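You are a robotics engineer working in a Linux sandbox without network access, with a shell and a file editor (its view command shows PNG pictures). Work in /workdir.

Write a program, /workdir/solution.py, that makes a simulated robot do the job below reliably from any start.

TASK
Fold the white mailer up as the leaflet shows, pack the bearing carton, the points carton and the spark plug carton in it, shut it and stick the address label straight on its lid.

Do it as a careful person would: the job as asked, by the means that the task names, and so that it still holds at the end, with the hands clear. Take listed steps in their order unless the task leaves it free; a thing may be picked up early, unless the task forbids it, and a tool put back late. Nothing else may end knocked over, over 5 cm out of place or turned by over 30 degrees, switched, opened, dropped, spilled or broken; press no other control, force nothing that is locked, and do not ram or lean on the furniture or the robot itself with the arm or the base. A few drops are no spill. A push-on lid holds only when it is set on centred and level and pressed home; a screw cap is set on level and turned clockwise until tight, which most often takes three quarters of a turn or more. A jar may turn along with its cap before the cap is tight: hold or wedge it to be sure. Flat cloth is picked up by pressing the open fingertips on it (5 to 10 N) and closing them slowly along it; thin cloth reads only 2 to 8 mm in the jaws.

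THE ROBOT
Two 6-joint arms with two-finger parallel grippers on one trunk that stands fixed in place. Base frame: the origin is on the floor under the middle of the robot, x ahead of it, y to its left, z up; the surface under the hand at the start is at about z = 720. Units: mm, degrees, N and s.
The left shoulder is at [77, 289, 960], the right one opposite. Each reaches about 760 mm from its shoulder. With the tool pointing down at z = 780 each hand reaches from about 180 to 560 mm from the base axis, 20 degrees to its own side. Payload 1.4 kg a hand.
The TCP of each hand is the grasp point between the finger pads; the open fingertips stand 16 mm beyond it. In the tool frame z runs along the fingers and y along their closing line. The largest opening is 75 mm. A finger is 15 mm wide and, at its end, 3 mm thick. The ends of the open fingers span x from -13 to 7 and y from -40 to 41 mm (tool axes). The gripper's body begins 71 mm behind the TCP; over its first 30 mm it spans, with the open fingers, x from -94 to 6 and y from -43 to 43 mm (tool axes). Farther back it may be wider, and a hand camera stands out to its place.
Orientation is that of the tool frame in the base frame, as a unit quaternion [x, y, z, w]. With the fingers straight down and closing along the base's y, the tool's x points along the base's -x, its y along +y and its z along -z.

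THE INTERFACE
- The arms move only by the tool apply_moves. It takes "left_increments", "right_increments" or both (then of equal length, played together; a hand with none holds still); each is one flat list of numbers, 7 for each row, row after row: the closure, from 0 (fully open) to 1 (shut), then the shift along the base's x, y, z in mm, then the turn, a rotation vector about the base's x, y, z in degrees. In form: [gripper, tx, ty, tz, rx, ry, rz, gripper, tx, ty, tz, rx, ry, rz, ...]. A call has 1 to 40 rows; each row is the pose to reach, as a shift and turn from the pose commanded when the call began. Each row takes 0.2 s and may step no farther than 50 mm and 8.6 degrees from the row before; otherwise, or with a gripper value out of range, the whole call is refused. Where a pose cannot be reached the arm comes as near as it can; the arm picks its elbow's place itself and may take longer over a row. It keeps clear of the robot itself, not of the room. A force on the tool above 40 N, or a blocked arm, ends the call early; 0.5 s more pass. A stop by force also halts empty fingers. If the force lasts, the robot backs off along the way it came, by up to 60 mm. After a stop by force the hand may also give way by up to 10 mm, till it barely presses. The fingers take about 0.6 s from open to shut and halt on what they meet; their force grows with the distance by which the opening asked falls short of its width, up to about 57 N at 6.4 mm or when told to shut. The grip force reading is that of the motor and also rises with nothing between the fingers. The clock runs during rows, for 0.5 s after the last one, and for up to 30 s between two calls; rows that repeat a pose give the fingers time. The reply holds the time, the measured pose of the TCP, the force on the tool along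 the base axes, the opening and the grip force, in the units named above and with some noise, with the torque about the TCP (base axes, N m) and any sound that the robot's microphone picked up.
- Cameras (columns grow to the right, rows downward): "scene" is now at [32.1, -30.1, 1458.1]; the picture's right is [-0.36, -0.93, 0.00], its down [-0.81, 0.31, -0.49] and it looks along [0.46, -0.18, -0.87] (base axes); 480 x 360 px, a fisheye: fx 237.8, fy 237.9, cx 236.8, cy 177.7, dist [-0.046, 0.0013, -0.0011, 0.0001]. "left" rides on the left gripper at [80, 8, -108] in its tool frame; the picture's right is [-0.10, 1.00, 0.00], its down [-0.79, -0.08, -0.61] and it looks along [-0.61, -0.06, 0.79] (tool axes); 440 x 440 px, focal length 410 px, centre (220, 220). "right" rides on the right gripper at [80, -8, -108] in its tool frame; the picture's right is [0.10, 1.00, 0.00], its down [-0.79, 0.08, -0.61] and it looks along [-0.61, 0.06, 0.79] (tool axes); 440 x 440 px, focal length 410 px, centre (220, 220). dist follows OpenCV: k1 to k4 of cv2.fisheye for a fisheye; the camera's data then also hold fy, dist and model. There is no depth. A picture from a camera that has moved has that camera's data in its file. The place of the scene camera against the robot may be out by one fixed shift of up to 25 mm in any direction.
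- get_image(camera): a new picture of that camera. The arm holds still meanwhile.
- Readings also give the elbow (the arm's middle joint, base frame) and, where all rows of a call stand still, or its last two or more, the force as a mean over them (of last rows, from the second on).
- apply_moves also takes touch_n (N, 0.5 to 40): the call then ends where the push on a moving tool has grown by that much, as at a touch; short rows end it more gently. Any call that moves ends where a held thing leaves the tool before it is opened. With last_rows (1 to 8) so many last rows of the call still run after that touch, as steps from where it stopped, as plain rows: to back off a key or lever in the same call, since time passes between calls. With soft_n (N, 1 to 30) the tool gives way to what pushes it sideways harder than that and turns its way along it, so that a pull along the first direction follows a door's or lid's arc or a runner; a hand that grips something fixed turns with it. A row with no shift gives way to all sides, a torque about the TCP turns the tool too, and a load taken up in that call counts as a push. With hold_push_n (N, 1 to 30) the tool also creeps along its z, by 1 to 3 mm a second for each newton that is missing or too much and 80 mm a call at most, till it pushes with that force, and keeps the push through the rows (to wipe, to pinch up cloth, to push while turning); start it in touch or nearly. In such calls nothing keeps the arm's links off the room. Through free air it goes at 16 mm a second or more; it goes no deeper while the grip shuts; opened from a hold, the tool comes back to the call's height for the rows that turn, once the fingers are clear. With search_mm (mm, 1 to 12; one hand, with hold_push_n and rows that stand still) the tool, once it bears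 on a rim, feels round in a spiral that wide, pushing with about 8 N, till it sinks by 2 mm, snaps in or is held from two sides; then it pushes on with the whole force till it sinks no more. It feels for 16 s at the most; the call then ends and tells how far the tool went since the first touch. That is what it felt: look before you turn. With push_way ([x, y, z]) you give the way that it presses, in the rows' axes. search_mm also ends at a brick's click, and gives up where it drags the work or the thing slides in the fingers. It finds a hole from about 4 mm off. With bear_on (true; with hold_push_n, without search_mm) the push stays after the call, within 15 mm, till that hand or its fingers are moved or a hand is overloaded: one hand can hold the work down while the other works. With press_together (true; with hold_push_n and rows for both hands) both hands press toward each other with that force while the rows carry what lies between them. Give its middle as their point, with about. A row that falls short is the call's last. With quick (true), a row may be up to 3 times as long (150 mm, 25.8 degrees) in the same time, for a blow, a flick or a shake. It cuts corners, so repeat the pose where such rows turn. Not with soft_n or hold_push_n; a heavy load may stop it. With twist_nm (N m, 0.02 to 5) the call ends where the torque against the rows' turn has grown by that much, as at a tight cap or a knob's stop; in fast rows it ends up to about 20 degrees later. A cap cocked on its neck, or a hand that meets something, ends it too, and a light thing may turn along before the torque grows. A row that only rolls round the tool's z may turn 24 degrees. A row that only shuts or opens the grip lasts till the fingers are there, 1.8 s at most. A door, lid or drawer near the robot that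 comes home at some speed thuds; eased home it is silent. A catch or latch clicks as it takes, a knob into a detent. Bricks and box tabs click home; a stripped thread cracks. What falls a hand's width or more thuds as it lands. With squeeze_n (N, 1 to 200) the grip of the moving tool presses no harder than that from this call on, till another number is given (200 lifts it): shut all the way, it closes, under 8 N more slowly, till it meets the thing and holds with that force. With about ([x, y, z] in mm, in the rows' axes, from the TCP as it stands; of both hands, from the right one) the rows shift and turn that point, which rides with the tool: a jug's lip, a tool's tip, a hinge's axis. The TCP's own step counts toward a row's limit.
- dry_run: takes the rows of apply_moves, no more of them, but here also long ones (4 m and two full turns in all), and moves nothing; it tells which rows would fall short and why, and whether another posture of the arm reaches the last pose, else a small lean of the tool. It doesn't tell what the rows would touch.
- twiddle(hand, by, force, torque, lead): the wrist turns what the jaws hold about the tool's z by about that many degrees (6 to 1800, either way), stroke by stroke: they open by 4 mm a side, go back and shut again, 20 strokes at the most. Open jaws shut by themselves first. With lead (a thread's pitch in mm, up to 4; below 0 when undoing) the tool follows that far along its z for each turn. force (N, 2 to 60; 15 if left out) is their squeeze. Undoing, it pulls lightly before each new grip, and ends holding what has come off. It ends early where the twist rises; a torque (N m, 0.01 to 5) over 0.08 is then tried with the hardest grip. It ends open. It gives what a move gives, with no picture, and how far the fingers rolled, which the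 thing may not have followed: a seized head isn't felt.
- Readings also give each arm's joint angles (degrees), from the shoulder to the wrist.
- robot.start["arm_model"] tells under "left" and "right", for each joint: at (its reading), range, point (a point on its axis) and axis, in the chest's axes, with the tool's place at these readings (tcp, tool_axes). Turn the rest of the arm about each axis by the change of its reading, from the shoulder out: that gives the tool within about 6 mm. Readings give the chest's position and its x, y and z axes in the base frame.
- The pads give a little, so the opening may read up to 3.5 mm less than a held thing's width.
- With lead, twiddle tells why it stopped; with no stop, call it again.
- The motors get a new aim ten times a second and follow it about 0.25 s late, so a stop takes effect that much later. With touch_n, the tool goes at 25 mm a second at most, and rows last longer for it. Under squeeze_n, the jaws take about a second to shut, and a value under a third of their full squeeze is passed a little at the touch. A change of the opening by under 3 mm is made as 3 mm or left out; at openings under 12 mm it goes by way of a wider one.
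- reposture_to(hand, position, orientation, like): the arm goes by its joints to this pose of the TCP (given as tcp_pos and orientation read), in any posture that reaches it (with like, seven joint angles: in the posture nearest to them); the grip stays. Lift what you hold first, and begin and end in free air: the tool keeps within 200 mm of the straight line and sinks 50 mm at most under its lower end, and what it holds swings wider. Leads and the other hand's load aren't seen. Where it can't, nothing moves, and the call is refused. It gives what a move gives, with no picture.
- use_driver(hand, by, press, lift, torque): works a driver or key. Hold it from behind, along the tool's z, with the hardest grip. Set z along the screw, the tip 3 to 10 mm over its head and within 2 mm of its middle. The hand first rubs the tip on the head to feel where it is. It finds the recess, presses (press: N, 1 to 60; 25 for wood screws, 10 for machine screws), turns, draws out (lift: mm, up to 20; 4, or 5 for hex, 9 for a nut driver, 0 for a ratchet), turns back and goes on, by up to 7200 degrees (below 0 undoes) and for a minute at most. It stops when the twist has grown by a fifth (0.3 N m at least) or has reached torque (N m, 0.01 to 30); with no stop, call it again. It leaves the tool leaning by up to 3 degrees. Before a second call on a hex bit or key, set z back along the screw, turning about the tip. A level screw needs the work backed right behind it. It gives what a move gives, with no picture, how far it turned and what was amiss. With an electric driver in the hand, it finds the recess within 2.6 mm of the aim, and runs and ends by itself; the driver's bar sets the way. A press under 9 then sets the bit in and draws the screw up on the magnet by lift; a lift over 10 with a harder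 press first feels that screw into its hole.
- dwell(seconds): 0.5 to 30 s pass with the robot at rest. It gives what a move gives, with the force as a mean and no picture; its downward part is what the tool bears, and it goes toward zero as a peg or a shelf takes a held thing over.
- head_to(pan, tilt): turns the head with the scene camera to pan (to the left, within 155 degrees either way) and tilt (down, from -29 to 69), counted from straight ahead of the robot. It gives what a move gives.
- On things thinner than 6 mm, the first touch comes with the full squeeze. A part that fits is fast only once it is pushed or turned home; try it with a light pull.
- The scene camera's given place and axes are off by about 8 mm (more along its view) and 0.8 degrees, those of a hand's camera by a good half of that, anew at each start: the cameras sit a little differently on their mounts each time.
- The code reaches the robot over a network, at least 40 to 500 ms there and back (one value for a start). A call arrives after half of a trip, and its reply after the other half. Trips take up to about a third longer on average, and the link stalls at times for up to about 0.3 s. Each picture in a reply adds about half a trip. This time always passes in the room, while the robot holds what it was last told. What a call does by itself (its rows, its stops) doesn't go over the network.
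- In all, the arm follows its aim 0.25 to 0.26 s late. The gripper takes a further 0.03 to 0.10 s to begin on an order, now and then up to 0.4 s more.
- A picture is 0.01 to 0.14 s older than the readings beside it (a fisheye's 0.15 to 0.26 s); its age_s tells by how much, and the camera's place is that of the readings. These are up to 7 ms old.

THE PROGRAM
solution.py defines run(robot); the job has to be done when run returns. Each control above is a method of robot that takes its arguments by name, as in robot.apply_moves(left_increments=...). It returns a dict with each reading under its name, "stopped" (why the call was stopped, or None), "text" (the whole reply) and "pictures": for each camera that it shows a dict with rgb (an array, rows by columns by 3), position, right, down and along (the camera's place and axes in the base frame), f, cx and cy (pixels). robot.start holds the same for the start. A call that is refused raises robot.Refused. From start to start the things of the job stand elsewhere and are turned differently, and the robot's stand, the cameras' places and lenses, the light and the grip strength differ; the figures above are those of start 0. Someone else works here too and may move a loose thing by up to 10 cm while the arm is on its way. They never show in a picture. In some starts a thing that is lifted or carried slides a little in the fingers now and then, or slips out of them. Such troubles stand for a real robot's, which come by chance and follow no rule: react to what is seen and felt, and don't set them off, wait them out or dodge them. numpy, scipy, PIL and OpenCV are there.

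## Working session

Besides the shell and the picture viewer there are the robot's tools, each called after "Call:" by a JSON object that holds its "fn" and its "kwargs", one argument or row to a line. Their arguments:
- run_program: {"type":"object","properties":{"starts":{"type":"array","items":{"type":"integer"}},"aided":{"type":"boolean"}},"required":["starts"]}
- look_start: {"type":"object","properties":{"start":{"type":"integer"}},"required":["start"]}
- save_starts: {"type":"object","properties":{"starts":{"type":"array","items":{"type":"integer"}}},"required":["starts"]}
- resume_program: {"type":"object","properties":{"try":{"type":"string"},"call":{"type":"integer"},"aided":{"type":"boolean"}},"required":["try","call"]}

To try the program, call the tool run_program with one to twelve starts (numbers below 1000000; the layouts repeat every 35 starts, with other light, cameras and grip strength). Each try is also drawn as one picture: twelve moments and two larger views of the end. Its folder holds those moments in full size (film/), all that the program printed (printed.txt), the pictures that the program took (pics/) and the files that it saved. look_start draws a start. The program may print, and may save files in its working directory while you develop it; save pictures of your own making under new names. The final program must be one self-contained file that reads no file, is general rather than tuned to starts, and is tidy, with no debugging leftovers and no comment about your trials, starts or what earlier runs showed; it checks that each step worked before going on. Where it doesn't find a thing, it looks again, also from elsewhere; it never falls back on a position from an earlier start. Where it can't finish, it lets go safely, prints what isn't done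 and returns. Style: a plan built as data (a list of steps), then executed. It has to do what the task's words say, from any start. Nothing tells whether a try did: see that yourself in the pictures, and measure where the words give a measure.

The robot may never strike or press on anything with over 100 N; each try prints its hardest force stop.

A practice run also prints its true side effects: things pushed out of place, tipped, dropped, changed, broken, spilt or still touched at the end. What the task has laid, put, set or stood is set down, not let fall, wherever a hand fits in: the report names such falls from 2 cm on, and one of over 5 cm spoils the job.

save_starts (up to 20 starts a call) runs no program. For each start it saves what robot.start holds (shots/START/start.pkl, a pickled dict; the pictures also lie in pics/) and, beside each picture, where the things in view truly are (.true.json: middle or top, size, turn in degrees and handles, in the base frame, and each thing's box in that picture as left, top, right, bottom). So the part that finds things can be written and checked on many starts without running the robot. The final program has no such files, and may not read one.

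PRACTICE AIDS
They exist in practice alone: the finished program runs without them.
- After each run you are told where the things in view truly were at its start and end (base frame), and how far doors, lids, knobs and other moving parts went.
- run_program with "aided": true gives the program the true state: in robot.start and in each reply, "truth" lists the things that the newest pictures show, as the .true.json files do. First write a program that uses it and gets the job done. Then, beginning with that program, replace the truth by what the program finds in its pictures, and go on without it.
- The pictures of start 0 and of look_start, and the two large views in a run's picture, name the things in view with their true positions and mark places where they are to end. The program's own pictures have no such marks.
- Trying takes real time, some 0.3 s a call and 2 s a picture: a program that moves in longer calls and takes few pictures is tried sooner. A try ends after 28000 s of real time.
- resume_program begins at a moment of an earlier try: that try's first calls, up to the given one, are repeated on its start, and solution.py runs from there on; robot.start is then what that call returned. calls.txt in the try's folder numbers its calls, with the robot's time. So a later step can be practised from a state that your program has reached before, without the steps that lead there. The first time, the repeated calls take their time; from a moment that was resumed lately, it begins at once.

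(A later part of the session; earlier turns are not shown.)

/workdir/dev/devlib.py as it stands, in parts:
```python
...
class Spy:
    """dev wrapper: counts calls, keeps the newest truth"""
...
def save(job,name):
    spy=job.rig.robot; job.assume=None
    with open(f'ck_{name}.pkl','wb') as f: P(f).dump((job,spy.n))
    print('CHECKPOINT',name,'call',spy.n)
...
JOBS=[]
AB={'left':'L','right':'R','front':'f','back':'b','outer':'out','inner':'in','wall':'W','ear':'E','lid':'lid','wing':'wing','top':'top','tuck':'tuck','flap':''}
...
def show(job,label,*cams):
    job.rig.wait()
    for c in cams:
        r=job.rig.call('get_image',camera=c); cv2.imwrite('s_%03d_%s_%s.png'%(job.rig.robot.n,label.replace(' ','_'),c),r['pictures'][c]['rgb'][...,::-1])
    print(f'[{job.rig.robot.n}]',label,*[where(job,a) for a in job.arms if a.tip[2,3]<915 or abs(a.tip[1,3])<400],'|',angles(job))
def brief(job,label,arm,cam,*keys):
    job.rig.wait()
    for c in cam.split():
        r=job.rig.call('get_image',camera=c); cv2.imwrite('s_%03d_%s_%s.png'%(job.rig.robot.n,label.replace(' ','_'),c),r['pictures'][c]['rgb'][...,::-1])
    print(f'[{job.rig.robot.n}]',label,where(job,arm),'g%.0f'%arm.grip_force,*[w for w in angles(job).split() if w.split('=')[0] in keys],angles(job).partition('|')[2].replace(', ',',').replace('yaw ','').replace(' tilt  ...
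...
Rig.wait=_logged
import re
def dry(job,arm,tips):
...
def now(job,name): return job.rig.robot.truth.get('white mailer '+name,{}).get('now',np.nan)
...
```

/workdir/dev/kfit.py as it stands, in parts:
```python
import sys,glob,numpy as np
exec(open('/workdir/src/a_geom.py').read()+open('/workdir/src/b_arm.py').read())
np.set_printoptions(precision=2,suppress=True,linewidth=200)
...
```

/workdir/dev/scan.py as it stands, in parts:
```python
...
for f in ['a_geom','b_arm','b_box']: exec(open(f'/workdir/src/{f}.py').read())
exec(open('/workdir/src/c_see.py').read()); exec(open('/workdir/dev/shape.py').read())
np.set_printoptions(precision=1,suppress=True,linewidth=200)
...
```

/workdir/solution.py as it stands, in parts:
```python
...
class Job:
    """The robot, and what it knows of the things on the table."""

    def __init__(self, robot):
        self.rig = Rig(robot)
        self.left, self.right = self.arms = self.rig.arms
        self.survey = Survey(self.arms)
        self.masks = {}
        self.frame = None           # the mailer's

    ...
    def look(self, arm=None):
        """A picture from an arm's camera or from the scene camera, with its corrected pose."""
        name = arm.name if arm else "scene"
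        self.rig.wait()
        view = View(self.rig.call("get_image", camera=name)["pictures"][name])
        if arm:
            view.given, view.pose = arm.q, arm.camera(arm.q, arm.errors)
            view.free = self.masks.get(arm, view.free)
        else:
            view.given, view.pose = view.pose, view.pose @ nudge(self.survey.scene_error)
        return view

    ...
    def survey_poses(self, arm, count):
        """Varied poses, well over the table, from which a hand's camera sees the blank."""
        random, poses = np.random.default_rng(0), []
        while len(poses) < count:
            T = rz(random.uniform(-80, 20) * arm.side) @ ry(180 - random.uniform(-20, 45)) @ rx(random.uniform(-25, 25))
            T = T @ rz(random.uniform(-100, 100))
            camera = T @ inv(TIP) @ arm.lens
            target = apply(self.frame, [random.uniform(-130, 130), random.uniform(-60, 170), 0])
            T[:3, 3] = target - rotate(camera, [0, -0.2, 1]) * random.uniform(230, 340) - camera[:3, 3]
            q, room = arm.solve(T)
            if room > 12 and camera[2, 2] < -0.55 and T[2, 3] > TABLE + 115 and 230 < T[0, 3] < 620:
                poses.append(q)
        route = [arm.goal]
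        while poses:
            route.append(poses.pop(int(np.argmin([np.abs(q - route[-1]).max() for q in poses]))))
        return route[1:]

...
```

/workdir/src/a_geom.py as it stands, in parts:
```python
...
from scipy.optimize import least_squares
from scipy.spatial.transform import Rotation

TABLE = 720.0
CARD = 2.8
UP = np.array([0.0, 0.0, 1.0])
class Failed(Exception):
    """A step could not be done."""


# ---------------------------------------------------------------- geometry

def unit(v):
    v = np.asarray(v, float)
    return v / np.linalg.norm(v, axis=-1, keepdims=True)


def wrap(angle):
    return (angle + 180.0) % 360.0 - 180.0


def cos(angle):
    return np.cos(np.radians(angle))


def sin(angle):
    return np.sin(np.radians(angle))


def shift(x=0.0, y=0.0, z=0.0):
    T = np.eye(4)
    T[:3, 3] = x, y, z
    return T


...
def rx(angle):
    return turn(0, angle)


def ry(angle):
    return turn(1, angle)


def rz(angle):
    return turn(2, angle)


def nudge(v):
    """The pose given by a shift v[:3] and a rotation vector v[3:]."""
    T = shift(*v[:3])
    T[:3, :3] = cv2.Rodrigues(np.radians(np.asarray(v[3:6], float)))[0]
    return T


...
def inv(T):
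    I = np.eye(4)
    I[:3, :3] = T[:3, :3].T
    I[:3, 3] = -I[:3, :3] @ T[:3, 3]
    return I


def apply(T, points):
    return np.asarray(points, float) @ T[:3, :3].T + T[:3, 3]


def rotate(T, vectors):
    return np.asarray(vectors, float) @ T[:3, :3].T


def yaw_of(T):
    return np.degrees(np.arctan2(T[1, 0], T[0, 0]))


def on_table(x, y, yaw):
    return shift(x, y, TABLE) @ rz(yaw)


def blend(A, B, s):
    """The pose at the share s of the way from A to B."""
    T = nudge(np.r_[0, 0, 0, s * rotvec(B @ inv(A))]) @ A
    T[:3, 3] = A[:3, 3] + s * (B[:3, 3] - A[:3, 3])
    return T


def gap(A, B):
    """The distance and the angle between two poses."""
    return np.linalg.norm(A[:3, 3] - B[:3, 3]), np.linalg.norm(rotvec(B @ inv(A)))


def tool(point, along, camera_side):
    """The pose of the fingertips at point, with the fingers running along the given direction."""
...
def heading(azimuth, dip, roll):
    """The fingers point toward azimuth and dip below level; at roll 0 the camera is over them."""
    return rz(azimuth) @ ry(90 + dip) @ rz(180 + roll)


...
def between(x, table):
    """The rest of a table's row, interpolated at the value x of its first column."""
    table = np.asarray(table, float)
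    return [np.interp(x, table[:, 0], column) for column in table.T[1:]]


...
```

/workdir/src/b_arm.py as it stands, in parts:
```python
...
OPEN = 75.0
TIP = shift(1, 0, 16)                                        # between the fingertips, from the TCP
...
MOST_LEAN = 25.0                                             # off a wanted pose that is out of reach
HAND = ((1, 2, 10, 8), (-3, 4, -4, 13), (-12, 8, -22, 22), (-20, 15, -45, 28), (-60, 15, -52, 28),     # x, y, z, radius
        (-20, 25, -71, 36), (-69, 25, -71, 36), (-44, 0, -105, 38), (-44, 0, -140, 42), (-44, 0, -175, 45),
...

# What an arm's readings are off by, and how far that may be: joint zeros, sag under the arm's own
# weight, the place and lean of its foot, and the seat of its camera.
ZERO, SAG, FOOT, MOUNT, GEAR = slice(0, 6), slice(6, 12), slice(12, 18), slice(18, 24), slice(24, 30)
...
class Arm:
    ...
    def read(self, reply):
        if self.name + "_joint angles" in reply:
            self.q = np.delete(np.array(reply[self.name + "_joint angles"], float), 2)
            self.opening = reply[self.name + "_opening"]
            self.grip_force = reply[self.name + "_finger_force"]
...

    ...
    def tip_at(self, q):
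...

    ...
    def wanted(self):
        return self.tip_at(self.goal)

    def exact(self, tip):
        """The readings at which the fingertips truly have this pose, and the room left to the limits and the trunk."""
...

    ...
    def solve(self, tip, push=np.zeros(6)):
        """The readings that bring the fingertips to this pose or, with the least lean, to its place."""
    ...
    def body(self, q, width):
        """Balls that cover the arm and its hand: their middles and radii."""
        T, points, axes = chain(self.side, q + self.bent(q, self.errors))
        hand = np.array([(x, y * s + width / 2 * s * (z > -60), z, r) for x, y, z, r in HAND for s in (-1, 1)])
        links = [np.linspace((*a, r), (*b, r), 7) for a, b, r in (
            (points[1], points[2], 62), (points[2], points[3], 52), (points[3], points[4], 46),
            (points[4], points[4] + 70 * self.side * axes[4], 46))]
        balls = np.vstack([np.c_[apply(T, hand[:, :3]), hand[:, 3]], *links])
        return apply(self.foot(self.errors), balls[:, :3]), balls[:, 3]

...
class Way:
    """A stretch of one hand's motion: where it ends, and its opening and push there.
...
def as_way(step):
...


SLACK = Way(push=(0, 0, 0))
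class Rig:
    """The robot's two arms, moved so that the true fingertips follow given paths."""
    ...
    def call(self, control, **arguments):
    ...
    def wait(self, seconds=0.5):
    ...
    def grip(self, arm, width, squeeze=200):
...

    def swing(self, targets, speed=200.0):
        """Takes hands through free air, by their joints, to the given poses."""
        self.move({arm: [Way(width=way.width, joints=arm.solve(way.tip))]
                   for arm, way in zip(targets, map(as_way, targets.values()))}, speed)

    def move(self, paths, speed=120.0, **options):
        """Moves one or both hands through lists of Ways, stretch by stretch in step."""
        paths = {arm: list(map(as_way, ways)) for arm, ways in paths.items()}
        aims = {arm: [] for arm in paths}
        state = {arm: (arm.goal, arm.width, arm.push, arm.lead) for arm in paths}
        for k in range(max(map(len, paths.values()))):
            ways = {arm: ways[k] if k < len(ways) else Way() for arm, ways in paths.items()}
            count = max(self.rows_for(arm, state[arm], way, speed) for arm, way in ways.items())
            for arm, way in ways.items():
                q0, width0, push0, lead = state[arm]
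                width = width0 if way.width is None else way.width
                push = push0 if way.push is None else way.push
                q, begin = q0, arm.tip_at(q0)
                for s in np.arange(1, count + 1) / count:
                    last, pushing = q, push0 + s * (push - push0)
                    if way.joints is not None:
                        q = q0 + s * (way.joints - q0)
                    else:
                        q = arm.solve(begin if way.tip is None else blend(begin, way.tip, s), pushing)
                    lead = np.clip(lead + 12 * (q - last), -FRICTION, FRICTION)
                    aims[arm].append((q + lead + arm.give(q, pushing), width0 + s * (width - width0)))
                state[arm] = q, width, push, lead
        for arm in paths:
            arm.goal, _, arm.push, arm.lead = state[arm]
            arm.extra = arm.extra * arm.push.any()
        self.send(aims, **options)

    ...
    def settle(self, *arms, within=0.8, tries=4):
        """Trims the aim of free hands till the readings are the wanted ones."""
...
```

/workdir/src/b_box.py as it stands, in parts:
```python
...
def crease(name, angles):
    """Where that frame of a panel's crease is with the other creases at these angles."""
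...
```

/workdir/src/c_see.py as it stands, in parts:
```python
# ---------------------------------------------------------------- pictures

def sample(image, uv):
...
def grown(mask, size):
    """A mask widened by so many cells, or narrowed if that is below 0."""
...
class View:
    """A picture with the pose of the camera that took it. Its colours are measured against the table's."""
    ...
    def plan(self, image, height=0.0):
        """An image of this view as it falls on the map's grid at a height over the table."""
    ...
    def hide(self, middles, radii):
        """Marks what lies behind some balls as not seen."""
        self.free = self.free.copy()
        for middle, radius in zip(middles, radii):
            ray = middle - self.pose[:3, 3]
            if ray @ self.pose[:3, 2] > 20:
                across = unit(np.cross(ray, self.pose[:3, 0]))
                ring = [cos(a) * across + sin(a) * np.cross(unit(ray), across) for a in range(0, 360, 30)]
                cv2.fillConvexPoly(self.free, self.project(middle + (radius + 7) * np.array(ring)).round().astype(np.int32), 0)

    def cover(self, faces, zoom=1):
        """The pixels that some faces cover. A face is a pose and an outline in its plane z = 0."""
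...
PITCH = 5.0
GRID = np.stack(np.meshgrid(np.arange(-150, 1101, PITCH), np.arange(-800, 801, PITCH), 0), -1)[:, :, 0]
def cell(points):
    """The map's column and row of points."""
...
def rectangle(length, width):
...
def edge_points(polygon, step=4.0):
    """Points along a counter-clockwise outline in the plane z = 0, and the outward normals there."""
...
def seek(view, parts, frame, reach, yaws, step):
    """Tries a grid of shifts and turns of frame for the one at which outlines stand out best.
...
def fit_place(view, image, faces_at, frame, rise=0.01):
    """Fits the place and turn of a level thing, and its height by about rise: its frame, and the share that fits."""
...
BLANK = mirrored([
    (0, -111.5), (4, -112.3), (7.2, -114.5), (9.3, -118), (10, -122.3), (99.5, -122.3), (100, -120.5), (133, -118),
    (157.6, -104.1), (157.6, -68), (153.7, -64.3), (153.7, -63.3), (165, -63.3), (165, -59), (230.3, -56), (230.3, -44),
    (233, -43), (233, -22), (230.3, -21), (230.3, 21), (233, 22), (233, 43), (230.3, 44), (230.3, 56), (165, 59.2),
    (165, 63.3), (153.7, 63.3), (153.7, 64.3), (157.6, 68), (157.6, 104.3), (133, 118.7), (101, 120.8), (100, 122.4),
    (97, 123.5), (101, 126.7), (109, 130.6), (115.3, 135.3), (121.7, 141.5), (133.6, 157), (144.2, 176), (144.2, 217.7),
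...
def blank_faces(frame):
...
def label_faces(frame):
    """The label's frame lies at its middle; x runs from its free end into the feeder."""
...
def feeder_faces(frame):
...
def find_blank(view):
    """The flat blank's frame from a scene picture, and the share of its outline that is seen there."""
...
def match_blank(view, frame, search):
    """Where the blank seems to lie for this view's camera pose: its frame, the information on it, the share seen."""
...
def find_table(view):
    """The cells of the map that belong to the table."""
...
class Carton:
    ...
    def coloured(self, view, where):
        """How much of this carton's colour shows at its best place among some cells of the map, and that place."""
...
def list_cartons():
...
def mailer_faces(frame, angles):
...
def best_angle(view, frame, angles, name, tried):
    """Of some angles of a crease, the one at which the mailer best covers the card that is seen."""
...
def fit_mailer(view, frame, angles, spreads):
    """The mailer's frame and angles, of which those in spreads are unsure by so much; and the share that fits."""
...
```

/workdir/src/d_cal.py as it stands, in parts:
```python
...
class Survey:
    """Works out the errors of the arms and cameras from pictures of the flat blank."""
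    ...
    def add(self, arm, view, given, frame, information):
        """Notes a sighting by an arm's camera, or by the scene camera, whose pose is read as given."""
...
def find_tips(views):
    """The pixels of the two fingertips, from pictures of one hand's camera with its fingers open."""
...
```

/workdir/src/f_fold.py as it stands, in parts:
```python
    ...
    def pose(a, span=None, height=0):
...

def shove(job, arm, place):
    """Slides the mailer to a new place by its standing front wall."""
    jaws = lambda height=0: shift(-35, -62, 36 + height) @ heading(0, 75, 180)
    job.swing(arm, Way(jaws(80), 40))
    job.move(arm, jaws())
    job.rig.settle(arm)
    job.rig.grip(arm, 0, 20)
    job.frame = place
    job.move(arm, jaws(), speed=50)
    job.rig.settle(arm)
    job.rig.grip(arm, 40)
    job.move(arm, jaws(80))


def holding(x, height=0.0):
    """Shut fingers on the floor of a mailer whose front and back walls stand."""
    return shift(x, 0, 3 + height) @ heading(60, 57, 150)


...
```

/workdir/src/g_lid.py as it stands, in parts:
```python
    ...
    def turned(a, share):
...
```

View /workdir/v/a.png

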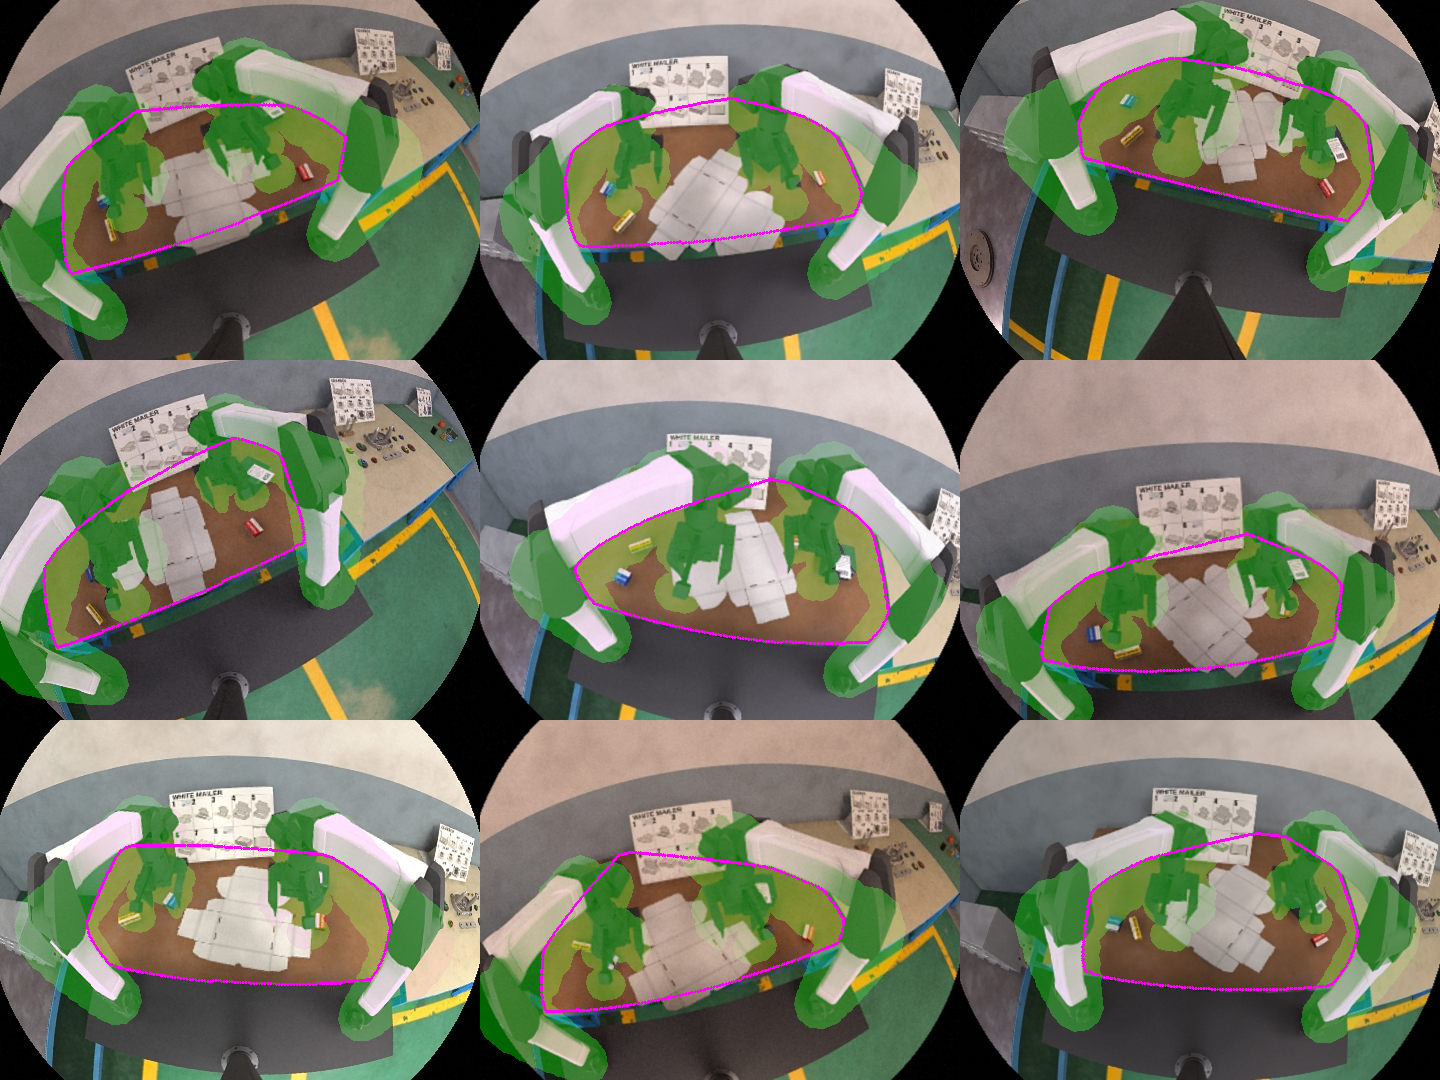

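```bash
cd /workdir && python3 - <<'E'
s=open('src/b_arm.py').read()
old=s[s.index("        links = [np.linspace((*a, r), (*b, r), 7)"):s.index("        balls = np.vstack([np.c_[apply(T, hand")]
new='''        fore = points[3] - points[2]
        crook = points[2] + 0.057 * fore + 0.231 * np.cross(fore, axes[2])
        links = [np.linspace((*a, r), (*b, r), count) for a, b, r, count in (
            (points[1], points[2], 42, 8), (crook, points[3], 38, 9), (points[3], points[4], 38, 3),
            (points[4], points[4] + 66 * self.side * axes[4], 38, 3))]
'''
s=s.replace(old,new)
old=s[s.index("HAND = (("):s.index("\n# What an arm's readings")]
new='''HAND = ((1, 2, 11, 6), (-2, 3, 0, 10), (-8, 6, -15, 16), (-14, 13, -38, 21), (-48, 13, -46, 20),     # x, y, z, radius
        (-14, 28, -71, 27), (-44, 28, -71, 27), (-75, 28, -71, 27), (-44, 0, -105, 33), (-44, 0, -135, 33), (-44, 0, -170, 36),
        (10, 0, -123, 11), (32, 0, -123, 11), (54, 0, -123, 11), (88, 8, -118, 21))
'''
s=s.replace(old,new)
old=s[s.index("    def swing(self, targets"):s.index("    def move(self, paths")]
s=s.replace(old,'')
open('src/b_arm.py','w').write(s)
s=open('src/c_see.py').read()
s=s.replace("(radius + 7)","(radius + 6)")
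open('src/c_see.py','w').write(s)
s=open('src/a_geom.py').read()
s=s.replace("from scipy.spatial.transform","from scipy.spatial import cKDTree\nfrom scipy.spatial.transform")
s=s.replace('''    """A step could not be done."""
''','''    """A step could not be done."""


class Moved(Failed):
    """The work no longer lies where the step found it."""
''')
open('src/a_geom.py','w').write(s)
E
cat > src/e_job.py <<'E'
# ---------------------------------------------------------------- the robot at the table

HEAD = dict(pan=0.0, tilt=58.0)
SPRING = {"front": 4, "back": 4, "lid": 5, "tuck": 6, "ear": 10, "wing": 8, "inner": 6, "outer": 2, "top": 3}


def face_points(faces, step=12.0):
    """Points on the edges of faces, and on the lines from there to their middles."""
    rims = [apply(T, np.vstack([edge_points(polygon, min(step, np.ptp(polygon, axis=0).max() - 1))[0],
                                np.c_[polygon, np.zeros(len(polygon))]])) for T, polygon in faces]
    return np.vstack([np.linspace(rim, rim.mean(0), 3, endpoint=False).reshape(-1, 3) for rim in rims])


def footprint(polygons):
    """The cells of the map that some outlines cover."""
    mask = np.zeros(GRID.shape[:2], np.uint8)
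    for polygon in polygons:
        cv2.fillPoly(mask, [np.round(cell(polygon) * 8).astype(np.int32)], 1, shift=3)
    return mask > 0


def laid(T, polygon):
    return apply(T, np.c_[polygon, np.zeros(len(polygon))])


def distance_to(cells):
    """A function that gives how far points lie from some cells of the map."""
    distances = PITCH * cv2.distanceTransform((~cells).astype(np.uint8), cv2.DIST_L2, 5)
    return lambda points: sample(distances, cell(points))


class Job:
    """The robot, and what it knows of the things on the table."""

    def __init__(self, robot):
        self.rig = Rig(robot)
        self.left, self.right = self.arms = self.rig.arms
        self.survey = Survey(self.arms)
        self.masks = {}             # where each hand's open fingers leave its camera's view free
        self.frame = None           # the mailer's
        self.angles = {}            # of its creases that have been bent
        self.cartons = list_cartons()
        self.label = None           # its frame on the feeder
        self.table = self.clutter = np.zeros(GRID.shape[:2], bool)
        self.backdrop = 1.0         # where the scene camera has the bare table behind the mailer

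    def other(self, arm):
        return self.right if arm is self.left else self.left

    # Looking

    def look(self, arm=None):
        """A picture from an arm's camera or from the scene camera, with its corrected pose."""
        name = arm.name if arm else "scene"
        self.rig.wait()
        view = View(self.rig.call("get_image", camera=name)["pictures"][name])
        if arm:
            view.given, view.pose = arm.q, arm.camera(arm.q, arm.errors)
            view.free = self.masks.get(arm, view.free)
        else:
            view.given, view.pose = view.pose, view.pose @ nudge(self.survey.scene_error)
        for seen in self.arms:
            if seen is not arm:
                view.hide(*seen.body(seen.q, seen.opening))
        #@ log_view(self,view,name)
        return view

    def locate(self, *unsure):
        """Finds the mailer anew, and the angles of its creases; those named may stand at any angle."""
        for attempt in range(2):
            view = self.look()
            view.free = view.free * self.backdrop
            frame, angles, share = self.fit(view, self.frame, unsure)
            if share < 0.7:
                frame = seek(view, [(np.clip(2 * view.card, 0, 1), lambda T: mailer_faces(T, self.angles))],
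                             self.frame, 126, range(-35, 36, 5), 6.0)
                frame, angles, share = max((frame_before := self.fit(view, self.frame, unsure)), self.fit(view, frame, unsure),
                                           key=lambda fit: fit[2])
            #@ log_locate(self,frame,angles,share,unsure)
            if share > 0.55:
                self.frame, self.angles = frame, angles
                return
            self.park()
        raise Failed("the mailer isn't seen as it should be")

    def fit(self, view, frame, unsure):
        angles = dict(self.angles)
        for _ in range(2 if unsure else 1):
            for name in unsure:
                angles[name] = best_angle(view, frame, angles, name, np.arange(-90, 151, 8.0))
                angles[name] = best_angle(view, frame, angles, name, angles[name] + np.arange(-6, 7, 2.0))
            frame, angles, share = fit_mailer(view, frame, angles, {name: SPRING[name.split()[-1]] for name in angles})
        return frame, angles, share

    def confirm(self):
        """With a hand on its way to the mailer: checks that it still lies there."""
        before = self.frame
        self.locate()
        if max(np.divide(gap(before, self.frame), (15, 6))) > 1:
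            raise Moved("the mailer has been moved")

    def find(self, finder, what):
        """Looks for a thing with the scene camera, then with the hands' cameras from round the table."""
        where = grown(self.table, -2)
        frame = finder(self.look(), where)
        if frame is None:
            self.park()
            frame = finder(self.look(), where)
        for arm in self.arms:
            for x, y, azimuth in ((330, 430, 60), (470, 400, 20), (420, 220, 0)):
                if frame is None:
                    self.swing_to(arm, Way(shift(x, y * arm.side, TABLE + 280) @ heading(azimuth * arm.side, 95, 180), OPEN))
                    frame = finder(self.look(arm), where)
            if frame is None:
                self.park(arm)
        if frame is None:
            raise Failed("the %s isn't found" % what)
        return frame

    def map_table(self):
        """Finds the table and all that stands on it."""
        self.park()
        view = self.look()
        self.table = find_table(view)
        self.label = self.find(find_label, "label")
        for carton in self.cartons:
            carton.frame = self.find(carton.find, carton.name)
        loose = grown(view.cover(blank_faces(self.frame) + [f for c in self.cartons for f in c.faces(c.frame)]), 4)
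        feeder = view.cover(feeder_faces(self.label) + label_faces(self.label))
        other = grown((view.foreign > 0.6) & ~loose & (view.free > 0), -1)
        beyond = GRID[..., 0] > GRID[self.table][:, 0].min() + 120
        self.clutter = grown(view.plan(other & ~grown(feeder, 4)) > 0.5, -2) & beyond
        self.clutter = grown(self.clutter, 3) | footprint(laid(*face) for face in feeder_faces(self.label) + label_faces(self.label))
        self.backdrop = 1.0 - grown(other | (feeder > 0), 2)
        #@ log_map(self,view)

    # Moving through free air

    def obstacles(self, but=None):
        faces = mailer_faces(self.frame, self.angles)[::2] if self.frame is not None else []
        if self.label is not None:
            faces += feeder_faces(self.label) + label_faces(self.label)
        for carton in self.cartons:
            faces += carton.faces(carton.frame) if carton is not but and carton.frame is not None else []
        rim = GRID[self.clutter & ~grown(self.clutter, -1)][::3]
        return cKDTree(np.vstack([rim + (TABLE + z) * UP for z in (20, 65)] + ([face_points(faces)] if faces else [[UP]])))

    def clearance(self, arm, q, width, obstacles, load=0.0):
        """How far an arm, with a load of that radius in its fingers, keeps from the things, the table and the other arm."""
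        middles, radii = arm.body(q, width)
        other = self.other(arm)
        others, sizes = other.body(other.goal, other.width)
        tip = arm.tip_at(q)[:3, 3]
        return min((obstacles.query(middles)[0] - radii).min(), (middles[:, 2] - radii).min() - TABLE,
                   (np.linalg.norm(middles[:, None] - others, axis=2) - radii[:, None] - sizes).min(),
                   obstacles.query(tip)[0] - load)

    def swing_to(self, arm, way, carrying=None):
        """Takes a hand by its joints to a pose, over whatever stands between."""
        way, obstacles = as_way(way), self.obstacles(carrying)
        width = max(arm.width, way.width or 0)
        load = max(carrying.size) / 2 if carrying else 0
        clear = lambda q: self.clearance(arm, q, width, obstacles, load)
        end = arm.solve(way.tip)
        needed, routes = min(14, clear(arm.goal) - 2, clear(end) - 2), []
        for rise in (0, 25, 50, 90, 140, 200):
            level = min(arm.wanted[2, 3], way.tip[2, 3]) + rise
            try:
                route = [arm.solve(shift(z=max(level - T[2, 3], rise / 2)) @ T) for T in (arm.wanted, way.tip) if rise] + [end]
            except Failed:
                continue
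            routes.append((min(clear(q) for a, b in zip([arm.goal] + route, route)
                               for q in np.linspace(a, b, 3 + int(np.abs(b - a).max() / 6))), route))
            if routes[-1][0] >= needed:
                break
        least, route = max(routes, key=lambda found: found[0])
        #@ if least<needed: print('   tight swing',arm.name,round(least),round(needed),way.tip[:3,3].round())
        self.rig.move({arm: [Way(joints=q) for q in route[:-1]] + [Way(width=way.width, joints=end)]}, 120 if carrying else 200)

    def park(self, *arms):
        for arm in arms or sorted(self.arms, key=lambda arm: -arm.wanted[2, 3]):
            rest = tool((230, 500 * arm.side, 930), -UP, rotate(rz(45 * arm.side), (-1, 0, 0)))
            if gap(arm.wanted, rest)[0] > 5:
                self.swing_to(arm, rest)

    # Paths at the mailer are given in its frame and as for the left hand; the right hand mirrors them.

    def placed(self, paths):
        return {arm: [as_way(way).placed(self.frame, arm.side) for way in ways] for arm, ways in paths.items()}

    def move(self, arm, *ways, **options):
        self.rig.move(self.placed({arm: ways}), **options)

    def follow(self, arm, *ways, **options):
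        self.rig.follow(self.placed({arm: ways}), **options)

    def swing(self, arm, way, carrying=None):
        self.swing_to(arm, self.placed({arm: [way]})[arm][0], carrying)

    def draw_back(self, arm, distance, **options):
        self.rig.move({arm: [SLACK, arm.wanted @ shift(z=-distance)]}, **options)

    def stand_off(self, *arms):
        """Takes hands to where they wait beside the mailer without hiding it."""
        for arm in arms:
            self.swing_to(arm, shift(330, np.clip(self.frame[1, 3], -40, 120) + 370 * arm.side, TABLE + 190)
                          @ heading(15 * arm.side, 80, 180))

    def let_go(self):
        """Brings both hands clear, whatever they were doing."""
        for arm in self.arms:
            arm.goal, arm.push, arm.extra = arm.q.copy(), np.zeros(6), np.zeros(3)
            self.rig.move({arm: [SLACK]})
        for arm in sorted(self.arms, key=lambda arm: -arm.wanted[2, 3]):
            for act in (lambda: self.rig.grip(arm, min(arm.opening + 16, OPEN)), lambda: self.draw_back(arm, 70, speed=50),
                        lambda: self.park(arm)):
                try:
                    act()
                except Failed:
                    arm.goal = arm.q.copy()

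    # Calibration

    def survey_poses(self, arm, count):
        """Varied poses, well over the table, from which a hand's camera sees the blank."""
        random, poses = np.random.default_rng(len(self.survey.sightings)), []
        while len(poses) < count:
            T = rz(random.uniform(-80, 20) * arm.side) @ ry(180 - random.uniform(-20, 45)) @ rx(random.uniform(-25, 25))
            T = T @ rz(random.uniform(-100, 100))
            camera = T @ inv(TIP) @ arm.lens
            target = apply(self.frame, [random.uniform(-130, 130), random.uniform(-60, 170), 0])
            T[:3, 3] = target - rotate(camera, [0, -0.2, 1]) * random.uniform(230, 340) - camera[:3, 3]
            q, room = arm.exact(T)
            if room > 12 and camera[2, 2] < -0.55 and T[2, 3] > TABLE + 115 and 230 < T[0, 3] < 620:
                poses.append(q)
        route = [arm.goal]
        while poses:
            route.append(poses.pop(int(np.argmin([np.abs(q - route[-1]).max() for q in poses]))))
        return route[1:]

    def sight_blank(self):
        """Finds the flat blank with the scene camera."""
        self.park()
        view = self.look()
        frame, share = find_blank(view)
        if share < 0.45:
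            raise Failed("the flat mailer isn't found")
        return frame, view

    def calibrate(self, count):
        """Learns the errors of the arms and cameras from pictures of the blank where it lies now."""
        survey = self.survey
        self.frame, scene = self.sight_blank()
        survey.places.append([*self.frame[:2, 3], yaw_of(self.frame)])
        survey.add(None, scene, scene.given, *match_blank(scene, self.frame, 3)[:2])
        for arm in self.arms:
            views = []
            for q in self.survey_poses(arm, count):
                self.swing_to(arm, Way(arm.tip_at(q), OPEN))
                views.append(self.look(arm))
            if gap(self.sight_blank()[0], on_table(*survey.places[-1]))[0] > 8:
                raise Moved("the mailer has been moved")
            if arm not in self.masks:
                tips, hand = find_tips(views)
                survey.tips[arm], self.masks[arm] = (views[0], tips), 1.0 - grown(hand, 3).astype(np.float32)
            used = 0
            for view in views:
                view.free, view.pose = self.masks[arm], arm.camera(view.given, arm.errors)
                frame, information, share = match_blank(view, on_table(*survey.places[-1]), 45 if used < 3 else 15)
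                if share > 0.7:
                    survey.add(arm, view, view.given, frame, information)
                    sizes = survey.solve()
                    used += 1
            #@ print('   cal',arm.name,used,sizes.round(1))
            if used < count / 2:
                raise Failed("the %s hand's camera doesn't see the blank well" % arm.name)
        self.frame = on_table(*survey.places[-1])


E
python3 - <<'E'
s=open('/workdir/src/e_job.py').read()
s=s.replace('''                frame = seek(view, [(np.clip(2 * view.card, 0, 1), lambda T: mailer_faces(T, self.angles))],
                             self.frame, 126, range(-35, 36, 5), 6.0)
                frame, angles, share = max((frame_before := self.fit(view, self.frame, unsure)), self.fit(view, frame, unsure),
                                           key=lambda fit: fit[2])
''','''                other = seek(view, [(np.clip(2 * view.card, 0, 1), lambda T: mailer_faces(T, self.angles))],
                             self.frame, 126, range(-35, 36, 5), 6.0)
                frame, angles, share = max((frame, angles, share), self.fit(view, other, unsure), key=lambda fit: fit[2])
''')
open('/workdir/src/e_job.py','w').write(s)
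E
cat > src/e_place.py <<'E'
# ---------------------------------------------------------------- making room

def box(left, right, front, back):
    return [(left, front), (right, front), (right, back), (left, back)]


class Station:
    """Where the mailer lies for a stage of the work: the nearest place to the robot's middle at which all that
    the mailer and the low parts of the hands sweep is free. The farther left it lies, the more it is turned."""

    def __init__(self, x, least_y, turn, card, hands):
        self.x, self.least_y, self.turn = x, least_y, turn
        self.card = card
        self.rim = np.vstack([edge_points(polygon, 8)[0] for polygon in card + hands])

    def at(self, y):
        return on_table(self.x, y, -90 + self.turn * (y - self.least_y))

    def place(self, job):
        room = distance_to(job.clutter)
        places = [self.at(y) for y in range(self.least_y, 241, 5)]
        return next((T for T in places if room(apply(T, self.rim)).min() > 16), places[-1])

    def suits(self, job):
        """Whether the mailer lies well enough where it is."""
        best = self.place(job)
        x, y = job.frame[:2, 3]
        return (abs(x - self.x) < 14 and best[1, 3] - 25 < y < max(best[1, 3] + 25, 60)
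                and abs(wrap(yaw_of(job.frame) - yaw_of(self.at(y)))) < 4.5
                and distance_to(job.clutter)(apply(job.frame, self.rim)).min() > 4 or gap(best, job.frame) < (6, 0))


FLAT = Station(418, 20, 0.11, [BLANK, box(-250, 250, -160, 70)], [box(0, 271, -135, 65)])
LEFT_SIDE = Station(415, 10, 0.08, [box(-255, 233, -125, 125)], [])
RIGHT_SIDE = Station(395, 10, 0.03, [box(-110, 255, -125, 125)], [box(0, 303, -171, 186), box(0, 360, -156, 96)])
SHUTTING = Station(425, 0, 0.0, [box(-150, 150, -100, 100)], [box(0, 195, -100, 130)])
STATIONS = (FLAT, LEFT_SIDE, RIGHT_SIDE, SHUTTING)
PIVOT = shift(0, 60)            # the middle of the flat blank


def drag_route(job, target):
    """Poses of the flat blank, a stroke apart, that take it to target past the things that can't be moved."""
    room = distance_to(job.clutter | (GRID[..., 0] < 120))
    rim = edge_points(BLANK, 12)[0]
    frame_at = lambda p: on_table(*p) @ inv(PIVOT)
    clear = lambda p: room(apply(frame_at(p), rim)).min()
    start, end = (np.r_[(T @ PIVOT)[:2, 3], yaw_of(T)] for T in (job.frame, target))
    needed, turn, routes = min(20, clear(start) - 3, clear(end) - 3), wrap(end[2] - start[2]), []
    for yaw in start[2] + np.array([turn, turn - 360 * np.sign(turn)]):
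        routes.append([start, np.r_[end[:2], yaw]])
        routes += [[start, np.r_[x, y, start[2]], np.r_[x, y, yaw], np.r_[end[:2], yaw]]
                   for x in range(400, 501, 20) for y in range(0, 261, 20)]
    strokes = lambda a, b: max(np.linalg.norm((b - a)[:2]) / 110, abs(b - a)[2] / 45)
    for route in sorted(routes, key=lambda route: sum(map(strokes, route, route[1:])) + 0.01 * len(route)):
        legs = [(a, b) for a, b in zip(route, route[1:]) if strokes(a, b) > 0.12 or b is route[-1]]
        if all(clear(p) >= needed for a, b in legs for p in np.linspace(a, b, 2 + int(8 * strokes(a, b)))):
            return [frame_at(p) for a, b in legs for p in np.linspace(a, b, 2 + int(strokes(a, b)))[1:]]
    raise Failed("there is no room to turn the mailer")


def between_frames(A, B, count):
    """Frames of the mailer, evenly from A to B."""
    return [blend(A @ PIVOT, B @ PIVOT, s) @ inv(PIVOT) for s in np.linspace(0, 1, count)]


def drag(job, target):
    """One stroke: both hands press on the flat blank and slide it to target."""
    frames = between_frames(job.frame, target, 3 + int(max(np.divide(gap(job.frame @ PIVOT, target @ PIVOT), (20, 8)))))
    middle, on_top = frames[len(frames) // 2], distance_to(~job.table)
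    points = np.array([(x, y, CARD) for x in range(-140, 141, 10) for y in range(-100, 221, 10)
                       if cv2.pointPolygonTest(np.float32(BLANK), (x, y), True) > 13])
    points = points[np.minimum(on_top(apply(job.frame, points)), on_top(apply(target, points))) > 25]
    paths = {}
    for arm in job.arms:
        x, y, _ = (middle @ PIVOT)[:3, 3]
        point = points[np.linalg.norm(apply(middle, points) - (np.clip(x, 350, 480), y + 145 * arm.side, TABLE), axis=1).argmin()]
        paths[arm] = [shift(*apply(T, point)) @ heading(-5 * arm.side, 72, 180) for T in frames]
        job.swing_to(arm, Way(shift(z=45) @ paths[arm][0], 0))
    job.rig.move({arm: [shift(z=6) @ path[0]] for arm, path in paths.items()})
    job.rig.settle(*job.arms, within=1.5, tries=2)
    job.rig.move({arm: [path[0], Way(push=-7 * UP)] for arm, path in paths.items()}, 40)
    job.rig.follow({arm: [Way(T, push=3.0 * unit((T - last)[:3, 3] + 1e-6) - 7 * UP, loose=UP) for last, T in zip(path, path[1:])]
                    + [Way(path[-1], push=2.5 * unit((path[-1] - path[-2])[:3, 3] + 1e-6) - 7 * UP, loose=UP)]
                    for arm, path in paths.items()}, most=3, speed=60)
    #@ [brief(job,'dragged',a,'') for a in job.arms]
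    job.rig.move({arm: [Way(push=-6 * UP), SLACK, shift(z=40) @ path[-1]] for arm, path in paths.items()})
    job.frame = target
    job.stand_off(*job.arms)


def shove(job, arm, target):
    """Slides the mailer by its standing front wall."""
    def jaws(height=0):
        lean = job.angles["front"]
        return crease("front", {}) @ ry(-lean) @ shift(35 + height, -35) @ tool((0, 0, 0), (-cos(15), 0, sin(15)), (0, 0, -1)) @ rz(90)

    jaws = lambda height=0: shift(-35, -62, 36 + height) @ heading(0, 75, 180)
    job.swing(arm, Way(jaws(80), 40))
    job.confirm()
    job.move(arm, jaws(80), jaws())
    job.rig.settle(arm)
    job.rig.grip(arm, 0, 20)
    job.frame = target
    job.move(arm, jaws(), speed=50)
    job.rig.settle(arm)
    job.rig.grip(arm, 40)
    job.move(arm, jaws(80))
    job.stand_off(arm)


def bring(job, station):
    """Brings the mailer to a station, after taking the cartons out of its way and out of that of later stages."""
    for _ in range(14):
        flat = job.angles.get("front", 0) < 45
        there = station.suits(job)
        route = [job.frame] + ([] if there else drag_route(job, station.place(job)) if flat else [station.place(job)])
        ahead = STATIONS[STATIONS.index(station):]
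        swept = [laid(T, polygon) for A, B in zip(route, route[1:] + route[-1:]) for T in between_frames(A, B, 8)
                 for polygon in (station.card if there or not flat else [BLANK])]
        swept += [laid(later.place(job), polygon) for later in ahead for polygon in later.card]
        if clear_cartons(job, footprint(swept)):
            job.locate()
        elif there:
            return
        else:
            drag(job, route[1]) if flat else shove(job, job.right if max(T[1, 3] for T in route) < 110 else job.left, route[1])
            job.locate()
    raise Failed("the mailer doesn't get to its place")


# ---------------------------------------------------------------- the cartons

def carton_grasp(carton, dip, turn=0, roll=180):
    """The fingertips' pose in a carton's frame, and the width between them."""
    return rz(turn) @ shift(z=carton.size[2] / 2 - 1) @ heading(0, dip, roll), carton.size[1 - turn // 90 % 2]


def reach_of(job, arm, grasp, width, obstacles):
    """How well a hand can come to a grasp: the least of its room to its limits and to the things round it."""
    room = arm.room(grasp, grasp @ shift(z=-70), shift(z=40) @ grasp)
    if room < 3:
        return room
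    raised = shift(z=14) @ grasp
    return min(room, *(job.clearance(arm, arm.exact(T)[0], min(width + 24, OPEN), obstacles) for T in (raised, raised @ shift(z=-60))))


def packing_grasp(job, carton, frame, obstacles):
    """The hand, and the carton's frame among its like turns, that serve best for packing it; and how well."""
    arm = job.left if frame[1, 3] > 0 else job.right
    grasp, width = carton_grasp(carton, carton.dip)
    reach, turn = max((reach_of(job, arm, frame @ rz(turn) @ grasp, width, obstacles), turn)
                      for turn in range(0, 360, 90 if carton.size[0] == carton.size[1] else 180))
    return arm, frame @ rz(turn), reach


def pick(job, arm, carton, grasp, width):
    """Takes a carton from the table, after a close look at it."""
    job.swing_to(arm, Way(carton.frame @ grasp @ shift(z=-70), OPEN))
    job.rig.settle(arm, within=1.5, tries=2)
    view = job.look(arm)
    seen = carton.find(view, np.linalg.norm(GRID - carton.frame[:3, 3] * (1, 1, 0), axis=2) < 70)
    if seen is None:
        raise Moved("the %s isn't where it was" % carton.name)
    seen = fit_place(view, view.foreign, carton.faces, seen, 5.0)[0]
    like = 90 if carton.size[0] == carton.size[1] else 180
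    seen = seen @ rz(like * round(wrap(yaw_of(carton.frame) - yaw_of(seen)) / like))
    #@ print('   close look',carton.name,(seen-carton.frame)[:3,3],round(wrap(yaw_of(seen)-yaw_of(carton.frame)),1),carton.note)
    if max(np.divide(gap(seen, carton.frame), (28, 20))) > 1:
        raise Moved("the %s has been moved" % carton.name)
    job.rig.move({arm: [Way(seen @ grasp @ shift(z=-35), min(width + 24, OPEN))]})
    job.rig.settle(arm)
    job.rig.move({arm: [seen @ grasp]}, 60)
    job.rig.settle(arm, tries=2)
    job.rig.grip(arm, 0, 8)
    job.rig.wait(1)
    check_held(arm, carton, width)
    job.rig.move({arm: [shift(z=22) @ seen @ grasp]}, 60)


def check_held(arm, carton, width):
    if not width - 6 < arm.opening < width + 3:
        raise Failed("the %s isn't in the fingers" % carton.name)


def set_down(job, arm, carton, frame, grasp, width):
    job.rig.move({arm: [shift(z=7) @ frame @ grasp]}, 60)
    job.rig.settle(arm)
    check_held(arm, carton, width)
    job.rig.move({arm: [shift(z=-2.5) @ frame @ grasp]}, 30)
    job.rig.grip(arm, width + 7)
    carton.frame = frame


def move_aside(job, carton, swept):
    """Sets a carton down clear of the swept cells, and turned as the packing grasp needs."""
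    obstacles = job.obstacles(carton)
    others = footprint(laid(c.frame, rectangle(*c.size[:2])) for c in job.cartons if c is not carton)
    rim = edge_points(rectangle(*carton.size[:2]), 10)[0]
    limits = [(distance_to(cells), least) for cells, least in ((swept, 40), (job.clutter, 45), (others, 45), (~job.table, 22))]
    here = carton.frame[:3, 3]
    side = 1 if here[1] > 0 else -1
    spots = [(x, y, yaw) for x in range(260, 661, 20) for y in range(-600, 641, 20) for yaw in range(-40, 41, 20)]
    cost = lambda x, y, yaw: (0.4 * np.hypot(x - here[0], y - here[1]) + np.hypot(x - 420, y - 330 * side)
                              + abs(yaw - np.degrees(np.arctan2(y - 300 * side, x - 60))))
    for spot in sorted(spots, key=lambda spot: cost(*spot)):
        frame = on_table(*spot)
        if (all(room(apply(frame, rim)).min() > least for room, least in limits)
                and packing_grasp(job, carton, frame, obstacles)[2] > 8):
            options = []
            for arm, turn, dip, roll in product(job.arms, range(0, 360, 90), (90, 70, 50), (0, 180)):
                grasp, width = carton_grasp(carton, dip, turn, roll)
                reach = reach_of(job, arm, carton.frame @ grasp, width, obstacles) if width < 65 else 0
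                for end in (frame @ rz(like) for like in range(0, 360, 90 if carton.size[0] == carton.size[1] else 180) if reach > 3):
                    both = min(reach, reach_of(job, arm, end @ grasp, width, obstacles), 12)
                    options.append((both + dip / 50 - width / 20 + arm.side * side, both, arm, end, grasp, width))
            _, reach, arm, end, grasp, width = max(options, key=lambda option: option[0], default=(0,) * 6)
            if reach > 4:
                #@ print('   aside',carton.name,here,round(yaw_of(carton.frame)),'->',spot,arm.name,round(reach),width)
                pick(job, arm, carton, grasp, width)
                job.swing_to(arm, shift(z=22) @ end @ grasp, carton)
                set_down(job, arm, carton, end, grasp, width)
                job.rig.move({arm: [Way(width=min(width + 24, OPEN)), shift(z=50) @ end @ grasp]})
                job.stand_off(arm)
                return
    raise Failed("there is no free place for the " + carton.name)


def clear_cartons(job, swept):
    """Moves one carton that lies in or at the swept cells, if there is one; tells whether it did."""
    view, room = job.look(), distance_to(swept)
    for carton in job.cartons:
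        seen = carton.find(view, grown(job.table, -2))
        carton.frame = carton.frame if seen is None else seen
    for carton in job.cartons:
        if room(laid(carton.frame, rectangle(*carton.size[:2]))).min() < 14:
            carton.frame = job.find(carton.find, carton.name)
            move_aside(job, carton, swept)
            return True
    return False


def inside(job):
    """The cells of the map over the mailer's floor."""
    return footprint([laid(job.frame, box(-85, 85, -55, 55))])


def is_packed(job, carton):
    return carton.coloured(job.look(), inside(job))[0] > 0.12


def pack(job, carton):
    carton.frame = job.find(carton.find, carton.name)
    arm, frame, reach = packing_grasp(job, carton, carton.frame, job.obstacles(carton))
    if reach < 4:
        move_aside(job, carton, footprint(laid(job.frame, polygon) for polygon in SHUTTING.card))
        arm, frame, reach = packing_grasp(job, carton, carton.frame, job.obstacles(carton))
    grasp, width = carton_grasp(carton, carton.dip)
    carton.frame = frame
    pick(job, arm, carton, grasp, width)
    over = lambda x, y, z: job.frame @ shift(x, y, z) @ rz(90) @ grasp
    (x, y), beside = carton.slot, -175 * arm.side
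    job.swing_to(arm, over(beside, -35, 25), carton)
    job.locate()
    check_held(arm, carton, width)
    job.rig.move({arm: [over(beside, -35, 76), over(x, min(y, 0), 76), over(x, y, 70)]}, 100)
    job.rig.settle(arm, within=1.5, tries=2)
    set_down(job, arm, carton, job.frame @ shift(x, y, CARD) @ rz(90), grasp, width)
    #@ brief(job,'set',arm,arm.name)
    job.rig.move({arm: [over(x, y, 66), over(x, min(y, 0), 76), over(beside, -35, 90)]}, 100)
    job.stand_off(arm)


E
sed -i 's/^import re$/import re\nfrom itertools import product/' src/a_geom.py
python3 - <<'E'
s=open('/workdir/src/e_place.py').read()
a=s.index("    def jaws(height=0):\n        lean"); b=s.index("    jaws = lambda height=0: shift(-35")
s=s[:a]+s[b:]
s=s.replace(" or gap(best, job.frame) < (6, 0))"," or max(np.divide(gap(best, job.frame), (6, 2))) < 1)")
open('/workdir/src/e_place.py','w').write(s)
s=open('/workdir/src/f_fold.py').read()
a=s.index("def shove("); b=s.index("def holding(")
open('/workdir/src/f_fold.py','w').write(s[:a]+s[b:])
E
cat >> dev/devlib.py <<'E'
NOTE=[]; LEANS=[]
def log_view(job,view,name):
    if globals().get('MOCK'): return
    spy=job.rig.robot; p=spy.last['pictures'][name]
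    pickle.dump(dict(picture=p,pose=view.pose,free=np.packbits(view.free>0),truth=spy.truth,frame=job.frame,angles=job.angles),open('v_%04d_%s.pkl'%(spy.n,name),'wb'))
def short(n): return ''.join(AB[w] for w in n.split())
def true_angles(job):
    out={}
    for n,t in job.rig.robot.truth.items():
        if 'now' in t: out[' '.join(w for w in n.split()[2:] if w not in('wall','flap') and not(w=='lid' and 'lid ' in n))]=t['now']
    return out
def log_locate(job,frame,angles,share,unsure):
    t=job.rig.robot.truth.get('white mailer'); A=true_angles(job)
    print('[%d] at'%job.rig.robot.n,frame[:2,3].round(),'%.1f'%yaw_of(frame),'share %.2f'%share,'err %s'%np.r_[frame[:2,3]-t['centre'][:2],wrap(yaw_of(frame)-t['yaw'])] if t else '',
          *['%s=%.0f%s'%(short(n),a,'/%.0f'%A[n] if n in A else '') for n,a in angles.items() if n in unsure or abs(a-A.get(n,a))>6])
def log_map(job,view):
    im=np.dstack([view.plan(view.rgb[...,k]) for k in (2,1,0)]).astype(np.uint8); im[job.clutter,2]=255; im[job.table&~grown(job.table,-1)]=(255,0,255)
    for c in job.cartons: cv2.polylines(im,[cell(laid(c.frame,rectangle(*c.size[:2]))).round().astype(np.int32)],True,(0,255,0))
    cv2.imwrite('map_%d.png'%job.rig.robot.n,im.transpose(1,0,2)[::-1,::-1])
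    for n,f in [(c.name,c.frame) for c in job.cartons]+[('address label',job.label)]:
        t=job.rig.robot.truth.get(n); print('   ',n,f[:2,3].round(),round(yaw_of(f)),t and np.r_[f[:2,3]-t['centre'][:2],(yaw_of(f)-t['yaw']+45)%90-45])
E
cat > dev/x.py <<'E'
def run(robot):
    job=Job(Spy(robot)); JOBS[:]=[job]
    job.rig.call("head_to", **HEAD)
    job.calibrate(9); job.map_table(); save(job,'mapped')
    print('stations',[s.place(job)[1,3] for s in STATIONS])
    for k in range(3):
        try: bring(job,FLAT); break
        except Failed as e: print('FAILED',e); job.let_go(); job.locate()
    save(job,'laid')
    job.calibrate(7); job.map_table(); job.locate(); save(job,'ready')
E
dev/build.sh dev/x.py && python3 dev/t1.py 0 6
```

```text
0 blank [11.  9.  0.] 0.76 | [ 5. 11. -8.] 0.71 0.94 | [17.  1.  1.] 0.77 0.93 | [ 7. 10.  1.] 0.53 0.94 | none 1.0s
1 blank [32. -7. -0.] 0.59 | [35.  0. -4.] 0.65 0.86 | [ 29. -25.  -3.] 0.59 0.88 | [37.  4.  4.] 0.51 0.85 | none 1.4s
2 blank [12. 13. -0.] 0.97 | [ 9. 17. -2.] 0.82 0.81 | [12.  9. -2.] 0.76 0.80 | [18. 19. -0.] 0.62 0.76 | [  27. -211.  -32.] 0.10 0.74 1.5s
3 blank [ 9. 21.  1.] 0.81 | [10. 36.  3.] 0.47 0.66 | [13. 17.  0.] 0.68 0.84 | [ 4. 26. -2.] 0.57 0.86 | none 1.6s
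4 blank [-10. -12.   0.] 0.97 | [-20. -15.   5.] 0.78 0.54 | none | [-11.  -9.   0.] 0.65 0.87 | none 0.9s
5 blank [-19.  -4.   0.] 0.82 | [-13.   9.  -6.] 0.77 0.58 | none | [-17.  -1.   1.] 0.56 0.71 | none 1.0s
```

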